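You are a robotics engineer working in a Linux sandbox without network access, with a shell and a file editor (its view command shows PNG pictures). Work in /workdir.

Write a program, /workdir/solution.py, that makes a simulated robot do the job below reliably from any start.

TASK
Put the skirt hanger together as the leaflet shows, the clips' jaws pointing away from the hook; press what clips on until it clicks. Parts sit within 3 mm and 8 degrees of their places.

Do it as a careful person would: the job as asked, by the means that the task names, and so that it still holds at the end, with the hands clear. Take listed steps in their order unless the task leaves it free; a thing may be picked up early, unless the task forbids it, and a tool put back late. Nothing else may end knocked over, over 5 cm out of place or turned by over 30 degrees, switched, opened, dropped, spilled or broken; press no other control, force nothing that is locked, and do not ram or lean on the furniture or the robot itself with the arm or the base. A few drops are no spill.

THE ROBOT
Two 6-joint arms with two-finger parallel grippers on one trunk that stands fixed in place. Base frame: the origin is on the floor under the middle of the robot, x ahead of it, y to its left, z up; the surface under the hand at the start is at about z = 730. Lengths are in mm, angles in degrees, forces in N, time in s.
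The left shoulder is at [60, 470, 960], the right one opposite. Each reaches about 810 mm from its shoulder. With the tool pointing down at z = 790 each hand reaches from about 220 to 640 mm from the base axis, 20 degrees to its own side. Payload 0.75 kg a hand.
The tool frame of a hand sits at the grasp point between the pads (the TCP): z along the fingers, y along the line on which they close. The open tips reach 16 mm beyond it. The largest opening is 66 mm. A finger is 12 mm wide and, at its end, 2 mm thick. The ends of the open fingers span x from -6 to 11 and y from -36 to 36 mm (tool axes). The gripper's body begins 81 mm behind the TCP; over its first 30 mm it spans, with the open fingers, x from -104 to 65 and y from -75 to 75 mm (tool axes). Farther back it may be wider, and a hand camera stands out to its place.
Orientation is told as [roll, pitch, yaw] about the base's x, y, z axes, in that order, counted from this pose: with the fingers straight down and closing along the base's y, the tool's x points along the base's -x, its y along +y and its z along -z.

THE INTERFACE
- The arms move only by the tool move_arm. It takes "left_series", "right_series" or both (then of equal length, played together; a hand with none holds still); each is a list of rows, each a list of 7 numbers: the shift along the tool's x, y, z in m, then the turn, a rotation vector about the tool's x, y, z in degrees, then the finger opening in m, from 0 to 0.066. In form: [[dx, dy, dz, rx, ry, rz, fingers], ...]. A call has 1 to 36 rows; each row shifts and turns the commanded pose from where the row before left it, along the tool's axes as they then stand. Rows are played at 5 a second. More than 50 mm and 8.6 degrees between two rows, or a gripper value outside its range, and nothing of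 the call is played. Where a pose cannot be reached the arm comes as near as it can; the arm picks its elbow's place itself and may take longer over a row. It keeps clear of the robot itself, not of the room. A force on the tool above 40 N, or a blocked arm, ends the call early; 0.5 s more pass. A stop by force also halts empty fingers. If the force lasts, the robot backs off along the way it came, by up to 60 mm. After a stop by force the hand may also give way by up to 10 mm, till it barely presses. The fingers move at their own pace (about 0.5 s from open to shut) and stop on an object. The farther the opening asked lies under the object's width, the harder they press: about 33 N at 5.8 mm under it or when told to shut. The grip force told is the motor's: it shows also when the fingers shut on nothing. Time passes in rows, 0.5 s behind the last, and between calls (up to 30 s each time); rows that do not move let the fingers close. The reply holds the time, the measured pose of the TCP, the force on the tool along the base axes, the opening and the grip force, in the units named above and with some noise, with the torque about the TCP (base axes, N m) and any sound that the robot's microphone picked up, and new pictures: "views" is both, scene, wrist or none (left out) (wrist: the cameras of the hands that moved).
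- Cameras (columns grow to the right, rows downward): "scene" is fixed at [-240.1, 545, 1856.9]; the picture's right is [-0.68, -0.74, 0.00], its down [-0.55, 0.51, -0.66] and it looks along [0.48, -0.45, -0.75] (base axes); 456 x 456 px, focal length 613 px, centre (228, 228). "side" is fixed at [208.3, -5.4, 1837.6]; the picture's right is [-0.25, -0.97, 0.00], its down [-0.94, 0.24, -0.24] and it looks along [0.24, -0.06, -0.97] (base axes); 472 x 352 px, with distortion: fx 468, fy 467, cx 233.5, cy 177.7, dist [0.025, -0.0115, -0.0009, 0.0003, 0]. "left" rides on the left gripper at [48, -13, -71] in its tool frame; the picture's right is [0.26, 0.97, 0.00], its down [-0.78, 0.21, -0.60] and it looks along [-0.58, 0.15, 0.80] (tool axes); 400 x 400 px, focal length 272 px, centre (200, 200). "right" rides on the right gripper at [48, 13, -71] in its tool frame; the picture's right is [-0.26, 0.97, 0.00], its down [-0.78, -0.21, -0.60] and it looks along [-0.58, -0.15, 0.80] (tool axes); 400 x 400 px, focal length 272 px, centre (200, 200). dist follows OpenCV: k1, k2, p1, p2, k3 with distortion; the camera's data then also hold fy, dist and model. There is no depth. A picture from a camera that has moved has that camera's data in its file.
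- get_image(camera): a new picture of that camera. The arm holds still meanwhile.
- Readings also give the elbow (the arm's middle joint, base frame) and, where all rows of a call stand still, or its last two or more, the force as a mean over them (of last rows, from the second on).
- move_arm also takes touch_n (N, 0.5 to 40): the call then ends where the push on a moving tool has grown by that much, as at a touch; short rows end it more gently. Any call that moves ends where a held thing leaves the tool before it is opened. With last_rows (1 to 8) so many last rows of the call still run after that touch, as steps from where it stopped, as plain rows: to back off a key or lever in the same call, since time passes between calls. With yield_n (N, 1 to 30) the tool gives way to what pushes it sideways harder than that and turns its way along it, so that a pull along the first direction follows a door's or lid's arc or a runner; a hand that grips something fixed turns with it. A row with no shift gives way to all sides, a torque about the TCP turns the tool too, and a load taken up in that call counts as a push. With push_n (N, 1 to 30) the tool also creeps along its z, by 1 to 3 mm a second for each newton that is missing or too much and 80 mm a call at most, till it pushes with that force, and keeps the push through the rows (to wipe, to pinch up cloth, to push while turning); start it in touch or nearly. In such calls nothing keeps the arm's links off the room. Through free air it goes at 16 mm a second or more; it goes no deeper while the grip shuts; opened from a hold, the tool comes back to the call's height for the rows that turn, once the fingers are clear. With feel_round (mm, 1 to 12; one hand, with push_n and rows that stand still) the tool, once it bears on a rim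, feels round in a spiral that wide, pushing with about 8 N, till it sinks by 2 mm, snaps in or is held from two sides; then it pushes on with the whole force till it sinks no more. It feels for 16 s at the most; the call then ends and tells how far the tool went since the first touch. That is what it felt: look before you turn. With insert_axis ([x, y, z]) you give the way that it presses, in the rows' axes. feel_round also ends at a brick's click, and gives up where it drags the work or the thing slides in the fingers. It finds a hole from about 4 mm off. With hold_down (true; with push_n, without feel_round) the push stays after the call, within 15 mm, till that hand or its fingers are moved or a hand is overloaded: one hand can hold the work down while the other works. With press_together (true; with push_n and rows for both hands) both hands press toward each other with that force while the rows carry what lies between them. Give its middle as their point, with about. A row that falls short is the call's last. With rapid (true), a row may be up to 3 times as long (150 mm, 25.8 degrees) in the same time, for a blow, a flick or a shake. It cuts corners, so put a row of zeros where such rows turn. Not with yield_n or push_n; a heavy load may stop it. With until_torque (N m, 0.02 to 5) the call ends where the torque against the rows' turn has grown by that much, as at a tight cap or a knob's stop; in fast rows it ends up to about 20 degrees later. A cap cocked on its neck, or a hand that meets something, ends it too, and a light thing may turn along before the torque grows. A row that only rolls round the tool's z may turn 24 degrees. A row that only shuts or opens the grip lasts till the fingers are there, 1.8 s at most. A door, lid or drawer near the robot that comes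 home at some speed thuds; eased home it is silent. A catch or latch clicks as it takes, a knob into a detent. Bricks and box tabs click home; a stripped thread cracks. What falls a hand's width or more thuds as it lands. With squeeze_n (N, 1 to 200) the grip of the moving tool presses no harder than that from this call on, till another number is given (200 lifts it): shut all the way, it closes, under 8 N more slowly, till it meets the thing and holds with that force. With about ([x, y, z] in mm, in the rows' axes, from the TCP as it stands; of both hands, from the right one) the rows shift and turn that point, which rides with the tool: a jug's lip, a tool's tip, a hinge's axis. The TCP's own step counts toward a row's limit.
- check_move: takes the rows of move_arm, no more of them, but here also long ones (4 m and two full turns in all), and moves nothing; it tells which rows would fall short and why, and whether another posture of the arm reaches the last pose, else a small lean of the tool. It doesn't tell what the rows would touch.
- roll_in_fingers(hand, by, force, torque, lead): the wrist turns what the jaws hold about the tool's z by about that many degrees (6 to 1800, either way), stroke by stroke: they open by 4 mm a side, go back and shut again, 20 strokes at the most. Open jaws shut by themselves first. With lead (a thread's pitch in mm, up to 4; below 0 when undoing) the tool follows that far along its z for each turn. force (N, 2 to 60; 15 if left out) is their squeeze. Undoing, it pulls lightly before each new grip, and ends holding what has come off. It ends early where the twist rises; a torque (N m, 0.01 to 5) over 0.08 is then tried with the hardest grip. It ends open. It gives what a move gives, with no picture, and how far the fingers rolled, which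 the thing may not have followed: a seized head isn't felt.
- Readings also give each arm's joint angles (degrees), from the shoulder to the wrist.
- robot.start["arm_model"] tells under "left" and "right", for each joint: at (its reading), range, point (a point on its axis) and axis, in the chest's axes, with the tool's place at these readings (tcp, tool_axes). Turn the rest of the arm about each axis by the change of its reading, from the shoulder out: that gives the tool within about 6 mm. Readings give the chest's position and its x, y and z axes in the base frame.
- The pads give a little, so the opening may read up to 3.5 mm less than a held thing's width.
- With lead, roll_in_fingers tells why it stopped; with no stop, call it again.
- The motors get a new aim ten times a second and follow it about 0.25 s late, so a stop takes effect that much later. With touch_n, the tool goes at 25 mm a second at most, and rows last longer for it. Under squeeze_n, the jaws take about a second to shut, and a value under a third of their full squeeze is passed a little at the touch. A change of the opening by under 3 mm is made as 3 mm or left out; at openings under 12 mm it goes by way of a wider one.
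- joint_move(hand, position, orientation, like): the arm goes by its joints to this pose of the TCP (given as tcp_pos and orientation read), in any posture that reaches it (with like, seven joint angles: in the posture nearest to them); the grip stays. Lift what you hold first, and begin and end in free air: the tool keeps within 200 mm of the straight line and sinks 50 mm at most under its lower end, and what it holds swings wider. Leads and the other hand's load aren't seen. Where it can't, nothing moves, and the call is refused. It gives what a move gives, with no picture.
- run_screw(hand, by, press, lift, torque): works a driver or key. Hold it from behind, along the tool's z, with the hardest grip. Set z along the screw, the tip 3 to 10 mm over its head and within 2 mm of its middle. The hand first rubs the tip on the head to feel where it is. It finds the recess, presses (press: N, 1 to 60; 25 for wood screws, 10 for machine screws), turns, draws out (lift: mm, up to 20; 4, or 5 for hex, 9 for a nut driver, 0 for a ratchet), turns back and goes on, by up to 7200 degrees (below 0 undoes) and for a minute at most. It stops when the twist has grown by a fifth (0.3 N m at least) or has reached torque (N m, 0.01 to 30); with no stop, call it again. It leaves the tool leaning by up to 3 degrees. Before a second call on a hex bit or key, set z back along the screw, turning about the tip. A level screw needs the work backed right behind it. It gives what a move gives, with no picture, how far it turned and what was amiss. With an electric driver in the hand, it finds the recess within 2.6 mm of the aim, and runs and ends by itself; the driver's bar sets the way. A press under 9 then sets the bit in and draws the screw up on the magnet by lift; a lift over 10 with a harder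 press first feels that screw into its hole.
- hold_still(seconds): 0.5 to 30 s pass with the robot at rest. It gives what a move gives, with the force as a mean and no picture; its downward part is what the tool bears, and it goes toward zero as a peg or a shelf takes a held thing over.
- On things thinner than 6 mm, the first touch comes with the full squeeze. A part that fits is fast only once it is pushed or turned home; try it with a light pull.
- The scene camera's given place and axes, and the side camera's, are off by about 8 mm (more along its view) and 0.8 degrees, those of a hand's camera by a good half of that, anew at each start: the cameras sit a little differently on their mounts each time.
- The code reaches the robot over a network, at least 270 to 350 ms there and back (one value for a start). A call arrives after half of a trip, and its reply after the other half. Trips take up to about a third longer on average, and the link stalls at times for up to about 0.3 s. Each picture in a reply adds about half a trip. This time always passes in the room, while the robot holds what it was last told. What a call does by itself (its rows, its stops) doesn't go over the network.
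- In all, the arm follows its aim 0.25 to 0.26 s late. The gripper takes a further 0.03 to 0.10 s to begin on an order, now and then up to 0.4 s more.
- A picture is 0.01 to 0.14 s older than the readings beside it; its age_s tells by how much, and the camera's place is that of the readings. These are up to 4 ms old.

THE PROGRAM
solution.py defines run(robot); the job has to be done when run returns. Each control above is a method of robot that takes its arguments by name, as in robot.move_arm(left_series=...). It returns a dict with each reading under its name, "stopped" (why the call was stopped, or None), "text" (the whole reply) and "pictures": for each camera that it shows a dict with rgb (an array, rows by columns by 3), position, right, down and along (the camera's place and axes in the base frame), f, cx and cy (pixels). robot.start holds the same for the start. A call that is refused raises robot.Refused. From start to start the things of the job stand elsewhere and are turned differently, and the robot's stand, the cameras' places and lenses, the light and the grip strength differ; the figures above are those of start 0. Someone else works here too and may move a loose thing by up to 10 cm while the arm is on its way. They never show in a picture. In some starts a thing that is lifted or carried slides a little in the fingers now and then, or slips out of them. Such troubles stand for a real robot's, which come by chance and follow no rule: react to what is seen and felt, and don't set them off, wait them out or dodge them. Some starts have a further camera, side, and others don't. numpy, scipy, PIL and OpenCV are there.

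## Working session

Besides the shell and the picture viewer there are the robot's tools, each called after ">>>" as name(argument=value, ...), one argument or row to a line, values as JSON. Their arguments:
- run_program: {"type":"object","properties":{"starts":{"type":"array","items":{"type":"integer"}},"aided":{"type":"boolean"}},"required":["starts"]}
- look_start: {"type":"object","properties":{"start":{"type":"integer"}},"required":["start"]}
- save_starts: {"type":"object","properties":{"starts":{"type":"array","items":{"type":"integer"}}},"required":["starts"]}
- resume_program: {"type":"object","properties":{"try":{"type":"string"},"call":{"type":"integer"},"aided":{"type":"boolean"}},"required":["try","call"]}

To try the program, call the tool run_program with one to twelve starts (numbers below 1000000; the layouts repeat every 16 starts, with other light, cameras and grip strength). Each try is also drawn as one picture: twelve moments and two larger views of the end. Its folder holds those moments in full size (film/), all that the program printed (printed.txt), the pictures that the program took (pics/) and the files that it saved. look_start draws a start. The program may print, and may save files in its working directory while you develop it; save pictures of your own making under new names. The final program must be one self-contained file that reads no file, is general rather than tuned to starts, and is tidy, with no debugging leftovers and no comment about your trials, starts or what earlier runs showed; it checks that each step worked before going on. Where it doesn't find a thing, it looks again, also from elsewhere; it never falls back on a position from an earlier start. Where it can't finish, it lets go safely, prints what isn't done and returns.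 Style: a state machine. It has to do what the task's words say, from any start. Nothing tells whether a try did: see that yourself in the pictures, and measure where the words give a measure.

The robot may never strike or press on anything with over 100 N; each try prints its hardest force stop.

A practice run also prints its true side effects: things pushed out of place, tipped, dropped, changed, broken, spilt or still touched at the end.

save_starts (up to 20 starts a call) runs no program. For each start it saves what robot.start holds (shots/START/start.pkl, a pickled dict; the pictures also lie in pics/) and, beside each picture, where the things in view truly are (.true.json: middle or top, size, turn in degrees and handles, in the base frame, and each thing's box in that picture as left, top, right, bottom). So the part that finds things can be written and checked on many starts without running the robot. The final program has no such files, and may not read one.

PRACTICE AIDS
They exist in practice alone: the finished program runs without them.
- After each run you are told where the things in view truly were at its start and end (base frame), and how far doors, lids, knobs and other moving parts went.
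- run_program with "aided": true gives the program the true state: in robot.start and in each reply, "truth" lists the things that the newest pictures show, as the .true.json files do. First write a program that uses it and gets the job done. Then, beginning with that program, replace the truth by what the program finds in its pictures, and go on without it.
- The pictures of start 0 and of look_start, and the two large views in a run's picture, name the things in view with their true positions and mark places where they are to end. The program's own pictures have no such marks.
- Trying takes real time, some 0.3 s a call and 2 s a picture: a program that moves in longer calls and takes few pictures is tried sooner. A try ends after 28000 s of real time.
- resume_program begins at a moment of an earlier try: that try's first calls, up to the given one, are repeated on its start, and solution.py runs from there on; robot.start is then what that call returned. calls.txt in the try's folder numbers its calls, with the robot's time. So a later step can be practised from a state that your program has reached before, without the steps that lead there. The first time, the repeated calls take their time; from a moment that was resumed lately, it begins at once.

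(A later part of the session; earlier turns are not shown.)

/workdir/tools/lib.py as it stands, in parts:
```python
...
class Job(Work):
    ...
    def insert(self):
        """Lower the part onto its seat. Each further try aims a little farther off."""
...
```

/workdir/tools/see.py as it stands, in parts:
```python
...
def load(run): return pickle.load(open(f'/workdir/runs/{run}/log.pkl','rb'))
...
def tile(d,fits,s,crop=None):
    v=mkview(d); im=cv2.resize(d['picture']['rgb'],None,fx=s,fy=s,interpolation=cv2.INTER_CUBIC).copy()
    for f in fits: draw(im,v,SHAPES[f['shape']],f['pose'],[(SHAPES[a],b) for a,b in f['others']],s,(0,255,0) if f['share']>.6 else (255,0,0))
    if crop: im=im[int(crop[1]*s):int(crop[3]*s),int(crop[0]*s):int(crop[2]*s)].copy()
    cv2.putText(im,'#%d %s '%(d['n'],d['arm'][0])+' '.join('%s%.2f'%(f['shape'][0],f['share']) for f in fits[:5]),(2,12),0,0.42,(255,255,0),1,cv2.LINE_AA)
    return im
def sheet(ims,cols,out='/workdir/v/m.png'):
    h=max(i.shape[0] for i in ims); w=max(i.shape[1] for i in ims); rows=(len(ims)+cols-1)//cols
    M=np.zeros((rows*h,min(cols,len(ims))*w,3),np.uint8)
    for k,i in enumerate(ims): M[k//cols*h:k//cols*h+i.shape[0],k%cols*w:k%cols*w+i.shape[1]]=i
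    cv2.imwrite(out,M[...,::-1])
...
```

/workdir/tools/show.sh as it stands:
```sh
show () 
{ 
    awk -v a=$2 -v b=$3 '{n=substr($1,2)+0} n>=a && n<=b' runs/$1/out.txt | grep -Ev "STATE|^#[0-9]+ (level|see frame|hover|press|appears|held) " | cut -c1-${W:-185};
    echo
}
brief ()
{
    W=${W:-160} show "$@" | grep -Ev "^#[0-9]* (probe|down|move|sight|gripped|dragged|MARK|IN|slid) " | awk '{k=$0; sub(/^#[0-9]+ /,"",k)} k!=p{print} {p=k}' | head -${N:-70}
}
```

```bash
cd /workdir && . tools/show.sh; python3 tools/sum.py 043 | fold -w 200; grep -n "MARK 3" runs/043_start147/out.txt; N=45 W=140 brief 043_start147 $(grep "MARK 3" runs/043_start147/out.txt | cut -d' ' -f1 | tr -d '#') 1000
```

```text
043_start147 3:405[RESCU@18 SETBA@28 s RESCU@37 SETBA@40 s RESCU@49 SETBA@60 s RESCU@69 WIDTH@76 s RESCU@86 WIDTH@93 s RESCU@102 WIDTH@107 s RESCU@117 SETBA@127 s RESCU@136 RESCU@158 SETBA@172 aside R
ESCU@184 SETBA@199 s RESCU@209 SETBA@220 s RESCU@229 SETBA@238 s RESCU@248 SETBA@258 s RESCU@267 SETBA@278 s RESCU@287 SETBA@297 s RESCU@308 RESCU@330 s RESCU@341 SETBA@356 SETBA@358 s RESCU@368] || R
ESCU@436 SETBA@443 SETBA@445 SETBA@447 SETBA@449 SETBA@451 SETBA@453 SETBA@455 SETBA@457 SETBA@459 SETBA@461 SETBA@463 SETBA@465 SETBA@467 RESCU@478 WIDTH@485 s SETBA@505 s RESCU@514 t2 ph*3 s RESCU@6
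16 t2 ph*2 STOP@699 SETBA@700 s RESCU@707 t2 ph*3 STOP@797 SETBA@798 s RESCU@805 t5 ph*3 s RESCU@929 STOP@937 #940 END 3 t= 3016.7 cpu 249
327:#405 MARK 3 t= 1881.6 cpu 211
#405 CHECK bar 0.85 [-0.41 -0.4  -0.19 -0.08  0.46 -0.25] true(307 -90 738 y91 t0)
#405 drag left (-135.0 -50.2 17.2 y0.0 t180.0) 2 2
#422 inspect 0.9 239.09 (454.5 304.7 743.8 y-90.3 t3.4) true(450 310 743 y-90 t0)
#425 at [-0.17 -0.42 -0.26 -0.02 -0.13  0.  ] [ 0.9 -1.2  2. ] 33.0
#426 grip 16.8 [-0.6  0.   4.2]
#431 laid [-1.87 -0.06 -0.25  0.11  0.16  0.21]
#433 FAKE on
#436 study 3 0.98 185.12 (348.6 11.3 752.6 y152.0 t179.4) true(347 16 744 y-89 t0)
#436 RESCUE ('left', 49, '(327.4 16.3 760.1 y-179.6 t144.3)', np.float64(8.8), '(-114.6 -24.0 21.0 y-180.0 t55.3)', '(-116.2 -2.9 30.7 y90.6
#441 at [-0.97 -0.86 -1.13 -0.05 -0.3  -0.25] [-1.7  3.9  3.7] 27.89
#442 grip 8.8 [-0.9  2.6  6.1]
#443 SETBACK carry:1852 travel:908 go:850
#473 laid [ 4.87 -3.48  8.14 -0.13  0.82  0.6 ]
#478 study 3 0.95 256.36 (350.2 5.2 753.6 y33.5 t179.9) true(348 10 744 y-91 t180)
#478 RESCUE ('right', 106, '(353.7 -3.6 766.0 y178.1 t144.1)', np.float64(8.8), '(-106.6 -24.0 22.0 y0.0 t90.0)', '(-111.0 -27.8 36.8 y-90.0
#484 at [-0.78  0.77 -0.75  0.01 -0.03 -0.07] [-3.2 -4.9  2.9] 27.9
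#485 grip 0.0 [-3.7 -3.3  2. ]
#485 WIDTH 0.0
#491 found [(0.83, '(350.0 14.0 738.0 y87.0 t0.0)'), (0.45, '(170.0 -74.0 738.0 y0.0 t0.0)'), (0.41, '(188.0 -74.0 738.0 y165.2 t0.0)')]
#493 inspect 0.86 242.91 (349.9 15.5 742.7 y-92.1 t3.7) true(348 19 744 y-92 t180)
#494 inspect 0.81 239.78 (350.0 15.1 743.0 y87.9 t2.1) true(348 19 744 y-92 t180)
#505 SETBACK pick:1800 descend:877
#511 found [(0.83, '(352.0 16.0 738.0 y87.0 t0.0)'), (0.41, '(170.0 -64.0 738.0 y0.0 t0.0)'), (0.4, '(188.0 -66.0 738.0 y165.2 t0.0)')]
#513 inspect 0.78 244.31 (351.7 16.7 744.1 y87.6 t0.3) true(350 21 744 y-92 t180)
#514 inspect 0.83 238.96 (351.4 17.2 743.2 y-92.3 t1.9) true(350 21 744 y-92 t180)
#514 RESCUE ('left', 14, '(372.4 16.1 762.8 y-2.3 t180.0)', np.float64(18.0), '(-111.0 -24.0 13.0 y0.0 t0.0)', '(-111.0 -2.8 32.7 y-90.0 t18
#519 at [ 0.22  0.2  -0.64  0.01  0.07 -0.17] [ 0.8 -1.5  1.3] 33.0
#520 grip 16.8 [-1.8  3.6  4.5]
#525 laid [ 0.13  1.17 -0.09  0.07 -0.13  0.03]
#529 inspect 0.88 244.16 (355.6 8.3 743.5 y-90.3 t1.0) true(354 13 744 y-90 t180)
#532 at [-0.07 -0.5  -0.16  0.1  -0.12 -0.09] [-5.3 -8.5  2.6] 31.79
#533 grip 16.8 [-2.3 -5.9  1.9]
#577 CHECK strip 0.81 [-0.84 -0.57  2.25 -0.31  0.15 -0.06] true(349 -233 744 y-90 t180)
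#589 CHECK strip 0.81 [-0.83 -0.64  2.26 -0.29  0.28 -0.14] true(350 -233 744 y-90 t180)
#600 CHECK strip 0.82 [-0.85 -0.77  2.44 -0.52 -0.16 -0.11] true(352 -232 744 y-90 t180)
#611 CHECK strip 0.82 [-0.75 -0.75  2.76 -0.53 -0.22 -0.1 ] true(353 -231 744 y-90 t180)
#614 found [(0.9, '(354.0 -234.0 738.0 y91.3 t0.0)'), (0.53, '(194.0 -22.0 738.0 y0.0 t0.0)'), (0.44, '(170.0 8.0 738.0 y0.0 t0.0)')]
#615 inspect 0.87 239.62 (353.5 -234.4 743.3 y-90.0 t1.1) true(353 -231 744 y-90 t180)
#616 inspect 0.9 237.31 (353.4 -234.5 743.2 y90.0 t1.4) true(353 -231 744 y-90 t180)
#616 RESCUE ('right', 8, '(382.1 -234.7 759.9 y-180.0 t180.0)', np.float64(18.0), '(-111.0 -24.0 13.0 y180.0 t0.0)', '(-111.0 4.8 29.8 y90.0
#620 at [ 0.59  0.46 -0.07 -0.09  0.1  -0.03] [-1.1  0.3  2. ] 33.0
#621 grip 16.8 [0.7 0.5 2.7]
#628 laid [ 1.57 -0.82  1.13 -0.43 -0.24  0.03]
#631 inspect 0.9 240.21 (354.0 11.8 743.4 y90.2 t1.2) true(352 17 744 y-90 t180)
#635 at [-0.07  0.01 -0.47 -0.17  0.08  0.07] [-1.1 -2.3  2.1] 29.56
```

```bash
cd /workdir; python3 - <<'EOF'
import sys; sys.path.insert(0,'/workdir/tools')
from see import *
calls,D,V,F=load('043_start147')
ims=[]
for n in (422,436,478,493,529,615):
    d=[d for d in V if d['n']==n][-1]; ims.append(tile(d,[],1.3,(60,0,340,330)))
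sheet(ims,6)
EOF
```

```text
(no output)
```

View /workdir/v/m.png

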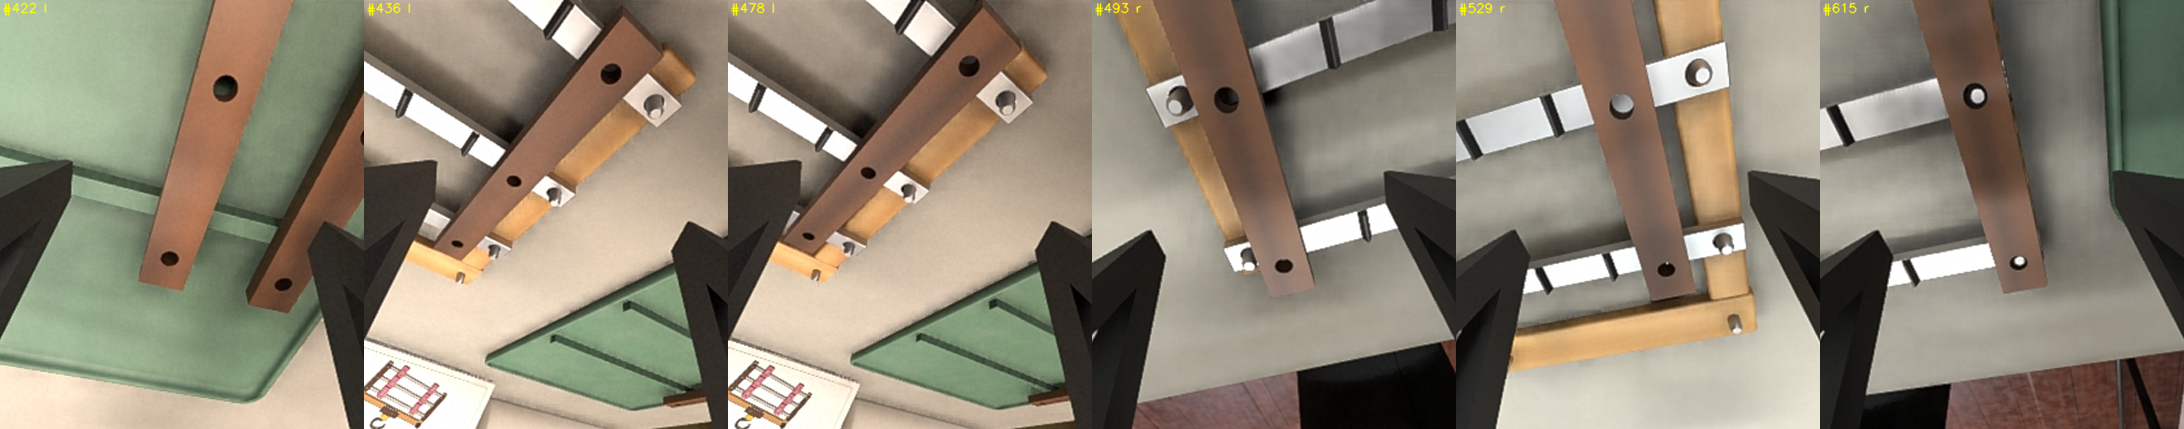

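```bash
cd /workdir; wc -l src/*.py; ls /tmp/src_0* -d; ls runs | tail -8; cat src/h_job.py
```

```text
  102 src/a_geom.py
  117 src/b_shapes.py
  115 src/c_parts.py
  266 src/d_vision.py
  360 src/e_arm.py
  254 src/f_bench.py
  359 src/g_work.py
  461 src/h_job.py
 2034 total
/tmp/src_031
/tmp/src_032
/tmp/src_035
/tmp/src_038
/tmp/src_040
040_start152
040_start153
040_start154
040_start156
040_start158
041_start147
042_start147
043_start147
# ---------------------------------------------------------------------------- the job


class Job(Work):
    """The state machine: each state is a method that returns the next one."""
    PATIENCE = 200  # states for one step

    def __init__(self, robot):
        super().__init__(robot)
        self.checkpoint = self.set_up  # where the work goes on after a setback
        self.resume = self.touch_table  # where it goes on after the frame has been brought back
        self.lane = self.home = self.area = None
        self.part, self.leads = None, []  # where the next part is thought to lie, and where else it may
        self.astray = self.located = self.studied = False
        self.effort = self.looks = self.tries = self.presses = self.pushes = 0

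    def run(self):
        state = self.set_up
        while state:
            log("STATE", state.__name__, STEPS[self.done % len(STEPS)][0])
            self.effort += 1
            try:
                state = self.give_up() if self.effort > self.PATIENCE else state()
            except (Setback, self.robot.Refused):
                log("SETBACK", WHERE())
                state = self.recover

    # ------------------------------------------------------------------------ getting ready

    def set_up(self):
        """Calibrate the arms in turn, until both have seen the frame in one place."""
        lays = {}
        for arm in self.arms:
            arm.resume()
        for arm in (self.right, self.left) * 3:
            if arm in lays and self.tie(arm, lays[arm]):
                self.checkpoint, self.effort = self.map_table, 0
                return self.map_table
            if not self.locate(arm, 2 if arm in lays else 6):
                break
            lays[arm] = len(self.lays) - 1
        self.effort += 80
        return self.set_up

    def map_table(self):
        """Find the trays and the parts, and a place between the trays where both arms reach the frame."""
        right, left = self.survey(self.right, -430), self.survey(self.left, 240)
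        trays = [plan.layer(GREEN, TRAY) > 0.5 for plan in (right, left)]
        right_ys, left_ys = (Plan.Y[tray.sum(1) > 40, 0] for tray in trays)
        if not (len(right_ys) and len(left_ys)):
            self.effort += 80
            return self.map_table
        far = Plan.X[0, trays[0].sum(0) > 40].max()
        self.lane = (right_ys.max() + left_ys.min()) / 2
        self.home = flat(370, np.clip(-110, right_ys.max() + 175, left_ys.min() - 168), TABLE, -90)
        self.area = ((Plan.Y > right_ys.min() - 100) & (Plan.Y < left_ys.max() + 100)
                     & (Plan.X < far + np.where(Plan.Y < right_ys.max(), 70, 10)))
        for arm, ys in ((self.right, right_ys), (self.left, left_ys)):
            arm.berth, arm.wall, arm.leaflet = ys.mean(), right_ys.min() - 165, (far + 15, right_ys.max() + 20)
        log("trays", right_ys[[0, -1]], left_ys[[0, -1]], far)
        for name, kind in KINDS.items():
            count = sum(n == name for n, _ in STEPS)
            known = lookalikes(self.lying, kind.stuff)
            found = (left if name in STAGES else right).spot(SHAPES[name], kind.stuff, kind.lying, kind.top,
                                                             kind.period, count, self.area, known)
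            self.loose[name] = sorted((T for score, T in found if score > 0.3), key=lambda T: -apart(T, self.home))
            log(name, [(round(float(s), 2), P(T)) for s, T in found])
        self.checkpoint, self.effort = self.find_frame, 0
        return self.bring_frame

    def find_frame(self):
        """Look for the frame all over the table, with a hand that is free."""
        free = [arm for arm in self.arms if not arm.laden]
        self.located = self.locate(self.right if self.right in free and self.effort < 100 else free[0], 2)
        self.effort += 6 if self.located else 80
        return self.bring_frame if self.located else self.find_frame

    def bring_frame(self):
        """Drag the frame to its place, unless the held part's target is still in reach."""
        laden = self.right.laden or self.left.laden
        if laden and self.reaches(self.arm, self.arm.tool, self.target @ self.move.grasp):
            return self.carry
        if self.off_home() > (10 if laden or self.drags else 20):
            return self.bring_frame if self.drag_frame(self.frame_way(self.home, self.lane)) else self.find_frame
        self.drags = 0
        return self.carry if laden else self.resume

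    def off_home(self):
        """How far the frame is from its place, in mm or in half degrees."""
        return max(apart(self.frame, self.home), 2 * abs(wrap(yaw_of(self.frame) - yaw_of(self.home))))

    def touch_table(self):
        """Feel how high the table is for each hand."""
        for arm in self.arms:
            self.other(arm).park()
            point = act(self.frame, (-70 * arm.side, 0, 0))
            arm.opening = OPEN
            arm.travel(arm.over(point, arm.bearing(point), 90), look=True)
            if not self.see_frame(arm, (3, 3, 2, 0.5, 0.5, 1)):
                return self.find_frame
            for x, y in ((-95, -40), (-40, 30)):
                self.sound(arm, act(levelled(self.frame, TABLE), (x * arm.side, y, 0)))
            log("error", arm.error)
        self.checkpoint, self.located, self.effort = self.search, False, 0
        mark(self, "ready")
        return self.choose

    # ------------------------------------------------------------------------ taking a part

    def choose(self):
        """Decide which part is next. One that has gone astray comes first, since it may be in the way."""
        if self.done == len(STEPS):
            return self.finish
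        if self.off_home() > (40 if self.astray else 20):
            self.resume = self.search if self.astray else self.choose
            return self.bring_frame
        loose, grasp = self.loose[self.name], pinch(self.kind.point, self.kind.yaw)
        if loose and not self.leads and not self.astray:
            loose[:] = sorted(loose, key=lambda T: min(5, self.room(T @ grasp, self.kind.width)))
            self.leads = [loose.pop()]
        if not self.leads:
            return self.search
        self.part, self.studied = self.leads.pop(), False
        return self.inspect

    def search(self):
        """Look for the part: first around where it was last, then over each third of the table."""
        kind, rounds = self.kind, self.looks % 4
        self.looks += 1
        self.astray &= rounds < 3
        if rounds == 0 and self.part is not None:
            plan = self.look_around(self.nearest(self.part), [self.part[:3, 3]] * 3, 190, 0)
        else:
            sides = [(self.right, -430), (self.right, -160), (self.left, 240)]
            plan = self.survey(*sides[::-1 if self.name in STAGES else 1][rounds - 1])
            self.effort += 8
        known = lookalikes(self.placed + self.lying, kind.stuff)
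        found = plan.spot(self.shape, kind.stuff, TRAY + 3, kind.top, kind.period, 3, self.area, known)
        self.leads = [T for score, T in found[::-1] if score > max(0.4 if self.looks < 5 else 0.25, 0.7 * found[0][0])]
        log("found", [(round(float(s), 2), P(T)) for s, T in found])
        return self.choose

    def inspect(self):
        """Find the exact pose of a part that lies flat, and decide which hand takes it and how."""
        others = [(self.hanger, self.frame)]
        for look in range(3):
            move = self.route(self.part) if tilt_of(self.part) < 5 else None
            if not move:
                break
            arm, guess = move.arm, move.source
            log("move", arm.name, move.cost, P(move.source), P(move.grasp), move.final)
            self.other(arm).park()
            arm.opening = OPEN
            arm.travel(self.lookout(arm, raised(levelled(guess, guess[2, 3]) @ move.grasp, 32)), look=True)
            view = arm.view()
            fit = self.fit_lying([view], guess, 16, others)
            log("inspect", fit.share, fit.seen, P(fit.pose), TRUE(self.name, fit.pose))
            if fit.share < (0.55 if self.studied else 0.68) or fit.seen < 30 or not self.lies_flat(fit.pose):
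                break
            self.note(view, self.flatten(view, fit.pose, others))
            room, change = self.room(self.part @ move.grasp, move.width), untwist(inv(guess) @ fit.pose)
            log("level", P(self.part), room, len(self.rim))
            if self.is_seated():
                return self.recheck
            if np.linalg.norm(change[:2]) < 6 and np.linalg.norm(change[3:]) < 20 and (look or room > 3):
                self.move = move
                cramped = room < 3 and not self.is_staged(self.part)
                return self.approach if cramped or self.fumbles % 3 == 2 else self.pick
        return self.study

    def study(self):
        """Find the part's pose, however it lies, by looking at it from several sides."""
        arm, again, self.studied = self.nearest(self.part), self.studied, True
        arm.opening = OPEN
        points = act(self.part, np.outer((-0.7, 0, 0.7), (*self.kind.span, 0)) + self.kind.point)
        views = self.look_around(arm, points[np.argsort(-points[:, 1])], 75, 18).views
        if not views:
            return self.choose
        fit = self.fit_lying(views, self.part, 120, [(self.hanger, self.frame)])
        log("study", len(views), fit.share, fit.seen, P(fit.pose), TRUE(self.name, fit.pose))
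        if fit.share < 0.55 or fit.seen < 30:
            return self.choose
        moved = apart(fit.pose, self.part)
        self.note(views[-1], fit.pose)
        if self.is_seated():
            return self.recheck
        if again or not self.lies_flat(fit.pose) and moved < 25:
            return self.approach
        return self.inspect

    def note(self, view, part):
        """Take note of where the part has been seen."""
        self.part, self.looks = part, 0
        self.loose[self.name] = [T for T in self.loose[self.name] if apart(T, part) > 10]
        self.find_rim(view, part)

    def is_seated(self):
        """Tells whether the part lies on its seat, and pushing it home has not been tried in vain."""
        return self.pushes < 3 and self.miss(self.part)[0] < 2.5 and tilt_of(self.part) < 20

    def recheck(self):
        self.move = self.route(self.frame @ self.seat)
        return self.check if self.move else self.find_frame

    def approach(self):
        """Get ready to lay aside a part that cannot go straight to its seat."""
        move = self.rescue(self.part)
        log("RESCUE", move and (move.arm.name, round(move.cost), P(move.source @ move.grasp), move.width,
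                                P(move.target), P(move.target @ move.grasp)))
        if not move:
            return self.choose
        self.move, self.part = move, move.source
        self.other(move.arm).park()
        move.arm.opening = OPEN
        move.arm.travel(raised(move.source @ move.grasp, 35))
        return self.pick

    def pick(self):
        """Take the part, and note how it sits in the fingers."""
        arm, grasp, width = self.arm, self.move.grasp, self.move.width
        goal = self.part @ grasp
        bottom, top = self.shape.heights(self.part)
        play = np.clip(self.room(goal, width) - 1.5, 3.5, 7.5) + 3.5 * abs(goal[2, 1])
        arm.opening = min(OPEN, width + 2 * play)
        arm.go(raised(goal, 25), step=20)
        self.fumbles += 1
        arm.descend(goal, min(20, top - act(goal, TIP)[2] + 3))
        log("at", untwist(inv(goal) @ arm.tool), arm.force, arm.opening)
        arm.grip(0, look=True)
        log("grip", arm.width, arm.force)
        if not width - 3.5 < arm.width < width + 1.2:
            log("WIDTH", arm.width)
            return self.recover
        off = untwist(pose(-TIP) @ inv(arm.tool) @ goal @ pose(TIP))
        part = arm.tool @ pose(TIP) @ twist(off * (1, 0, 1, 0, 1, 0)) @ pose(-TIP) @ inv(grasp)
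        self.appears = inv(arm.tool) @ part
        for _ in range(2):
            fit = self.fit_held(self.appears)
            self.appears = inv(arm.tool) @ fit.pose
        if self.move.final and self.name == "clip":
            if self.fit_held(self.appears @ flat(0, 1.8, 0, 180), 2).share > fit.share:
                log("FLIPPED")
                return self.recover
        off = untwist(pose(-TIP) @ self.appears @ inv(part) @ arm.tool @ pose(TIP))
        log("appears", off, fit.share)
        self.held = flat(*TIP, off[5]) @ pose(-TIP) @ inv(arm.tool) @ part
        self.taken = self.held, self.appears
        self.leads, self.astray = [], False
        self.fumbles = self.tries = self.looks = self.presses = self.pushes = 0
        self.left.heard = self.right.heard = ""
        arm.hang = arm.tool[2, 3] - bottom + (6 if tilt_of(self.part) > 20 else 0)
        return self.lift

    def lift(self):
        """Lift the part. If it is caught on the hanger and takes that along, put it down again."""
        arm, start = self.arm, self.arm.tool
        on_seat = self.miss(self.part)[0] < 15 or not self.move.final and apart(self.part, self.frame) < 170
        arm.lift(25, look=on_seat)
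        if on_seat and self.frame_is_gone(arm, [(self.shape, arm.tool @ self.held)]):
            log("CAUGHT")
            arm.go(start, step=4, free=False)
            self.let_go(12)
            self.resume, self.fumbles, self.astray = self.search, 1, True
            return self.find_frame
        return self.carry

    # ------------------------------------------------------------------------ putting it in its place

    def carry(self):
        """Bring the part near its place, and look at both."""
        arm, expected = self.arm, self.target
        if not self.reaches(arm, arm.tool, self.over_target(0)):
            return self.set_aside
        self.other(arm).park()
        goal = self.lookout(arm, self.over_target(self.hover()), self.kind.aside)
        if apart(arm.tool, self.over_target(0)) < 20:
            arm.go(goal, step=12, look=True, free=False)
        else:
            arm.travel(goal, look=True)
        if not self.holding():
            return self.dropped
        seen, located, self.located = self.see_held(), self.located, False
        others = [(self.shape, arm.tool @ self.held)]
        if self.frame_is_gone(arm, others) and not located:
            return self.find_frame
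        if apart(expected, self.target) > 12:
            return self.carry
        if not self.move.final:
            return self.lay_down
        if self.name not in ("clip", "marker"):
            others += [(SHAPES[name], T) for name, T in self.placed]
            self.see_frame(arm, (1, 1, 0.1, 0.07, 0.07, 0.4), pose(act(arm.tool, (30, 0, 40))), others, SHAPES["frame"])
        return self.insert if seen else self.set_aside

    def set_aside(self):
        """Choose a place where the held part can be laid down and taken anew."""
        part = self.arm.tool @ self.held
        move = self.easiest(self.asides(self.arm, part, inv(self.held), self.move.width, 0, list(self.rests(part))))
        self.move = move or self.move._replace(target=inv(self.frame) @ levelled(part, LOW - 15), final=False)
        return self.carry if move else self.lay_down

    def lay_down(self):
        arm = self.arm
        arm.go(self.over_target(max(15, self.hover())))
        arm.settle(self.over_target(15), 2)
        arm.go(self.over_target(-1), step=4, free=False)
        log("laid", self.standing())
        up = np.eye(3)[np.abs(self.target[2, :3]).argmax()]
        centre = self.target @ pose(self.shape.centre)
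        fallen = pose(centre[:3, 3], rot(righting(centre, up * np.sign(centre[2, :3]))) @ centre[:3, :3])
        fallen = fallen @ pose(-self.shape.centre)
        self.part = raised(fallen, self.shape.heights(self.target)[0] - self.shape.heights(fallen)[0])
        self.leads, self.astray, self.layings = [self.part], True, self.layings + 1
        self.let_go(12)
        return self.choose

    def insert(self):
        """Lower the part onto its seat. Each further try aims a little farther off."""
        arm, kind = self.arm, self.kind
        spread = min(1.3, 0.25 * max(0, self.tries - 1))
        offset = flat(*self.random.normal(size=2) * spread, 0, self.random.normal() * 0.25 * spread)
        arm.go(self.over_target(self.hover(), offset), step=20)
        for _ in range(6):
            arm.go(self.over_target(kind.rim + 4, offset), step=6)
            miss = self.standing() - untwist(offset)
            if np.hypot(miss[0], miss[1]) + max(kind.span) * np.radians(abs(miss[5])) < 0.9:
                break
        log("hover", self.standing(), HOVER(self))
        arm.go(self.over_target(max(-2, kind.rim - 6), offset), step=1.5, free=False)
        log("probe", self.standing(), arm.force)
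        limit = kind.on + min(1.5, 0.3 * self.tries)
        if self.standing()[2] < max(kind.rim - 2, limit + 2):
            arm.go(self.over_target(-2, offset), step=2, free=False)
            log("down", self.standing(), arm.force)
        return self.press if self.standing()[2] < limit else self.retry

    def press(self):
        """Press the part home and let go of it, unless it still stands too high or has yet to click."""
        self.part, self.astray = self.target, True
        for _ in range(2 * (self.name == "marker")):
            if abs(self.standing()[1]) > 0.7:
                self.arm.go(self.over_target(self.standing()[2] + 0.5), free=False)
                log("slid", self.standing(), self.arm.force)
        self.presses += 1
        self.press_on(min(30, 18 + 6 * self.presses) if self.kind.clicks else 6)
        if not self.clicked() and (self.standing()[2] > self.kind.on or self.kind.clicks and self.presses < 3):
            return self.retry
        log("IN", self.name, self.tries)
        self.let_go(7)
        return self.check

    def retry(self):
        """Lift the part off what it has missed."""
        self.tries += 1
        self.arm.lift(self.hover() - self.standing()[2], look=True)
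        if not self.holding():
            return self.dropped
        return self.carry if self.tries < 10 else self.set_aside

    def push_home(self):
        """Press on the part with the tips of the shut fingers."""
        arm = self.arm
        self.pushes += 1
        goal = self.target @ pose((0, self.kind.middle, self.kind.top), self.move.grasp[:3, :3]) @ pose(-TIP)
        arm.opening = 0
        arm.go(raised(goal, 20))
        arm.settle(raised(goal, 6), 1.2)
        arm.go(goal, step=2, free=False)
        self.press_on(min(30, 18 + 6 * self.pushes) if self.kind.clicks else 9)
        arm.lift(20)
        arm.opening = OPEN
        return self.check

    def press_on(self, limit):
        """Press ever harder, until it clicks or the force has reached the limit."""
        arm, command = self.arm, self.arm.command
        for _ in range(round(limit / 6)):
            if not self.clicked():
                arm.bear_down(6)
                log("press", self.standing(), arm.force)
        arm.play([command])

    def let_go(self, play):
        arm = self.arm
        arm.hang = None
        arm.grip(arm.width + play)
        arm.lift(20 + 15 * abs(arm.tool[2, 1]))
        arm.opening = OPEN

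    def check(self):
        """See that the part is on its seat, and that it has clicked if it clips on."""
        arm, located, self.located = self.arm, self.located, False
        self.other(arm).park()
        goal = self.lookout(arm, raised(self.target @ self.move.grasp, 32))
        (arm.go if apart(arm.tool, self.target) < 60 else arm.travel)(goal, look=True)
        if self.frame_is_gone(arm, [(self.shape, self.target)]) and not located:
            self.resume = self.check
            return self.find_frame
        fit = self.fit_lying([arm.view()], self.target, 0 if self.clicked() else 30)
        log("CHECK", self.name, fit.share, untwist(inv(self.target) @ fit.pose), TRUE(self.name, self.target))
        beside, above = self.miss(fit.pose)
        in_place = fit.share > 0.55 and beside < 3.5
        if not self.clicked() and (self.kind.clicks or not in_place or above > 2 + self.kind.rim / 2):
            self.part, self.astray = self.target, True
            self.pushes += 3 * (not in_place)
            return self.push_home if self.pushes < 3 else self.search
        self.done += 1
        self.hanger = hanger_shape(self.done)
        self.part, self.leads, self.astray = None, [], False
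        self.effort = self.looks = self.pushes = self.layings = 0
        self.left.heard = self.right.heard = ""
        mark(self, self.done)
        return self.choose

    # ------------------------------------------------------------------------ setbacks and the end

    def dropped(self):
        """The fingers have lost the part."""
        log("DROPPED", P(self.arm.tool @ self.held))
        self.part, self.astray = levelled(self.arm.tool @ self.held, TRAY), True
        self.let_go(self.move.width + 10)
        return self.check if self.move.final and apart(self.part, self.target) < 10 else self.search

    def recover(self):
        """Get the hands clear after a stop or a bad grasp, and go on from what they hold."""
        for arm in self.arms:
            if not arm.laden and arm.tool[2, 3] < CLEAR - 20:
                self.astray = self.move is not None
                arm.grip(arm.width + 8)
                arm.lift(30)
            if not arm.laden:
                arm.opening = OPEN
        if not (self.left.laden or self.right.laden):
            return self.check if self.clicked() and self.move and self.move.final else self.checkpoint
        self.arm.grip(0)
        if not self.holding():
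            return self.dropped
        self.arm.lift(max(5, LOW + self.arm.hang - self.arm.tool[2, 3]))
        return self.bring_frame

    def give_up(self):
        """Put down what is held, and tell what is left to do."""
        print("Not done:", ", ".join(name for name, _ in STEPS[self.done:]) or "moving the hands away")
        for arm in self.arms:
            with suppress(Setback, self.robot.Refused):
                if arm.laden:
                    arm.go(raised(arm.tool, TABLE + arm.hang - arm.tool[2, 3]), step=5, free=False, touch_n=8)
            with suppress(Setback, self.robot.Refused):
                arm.hang = None
                arm.grip(arm.width + 15)
                arm.park()

    def finish(self):
        self.checkpoint = self.finish
        for arm in self.arms:
            arm.park()
        print("The hanger is assembled.")


def run(robot):
    Job(robot).run()
```

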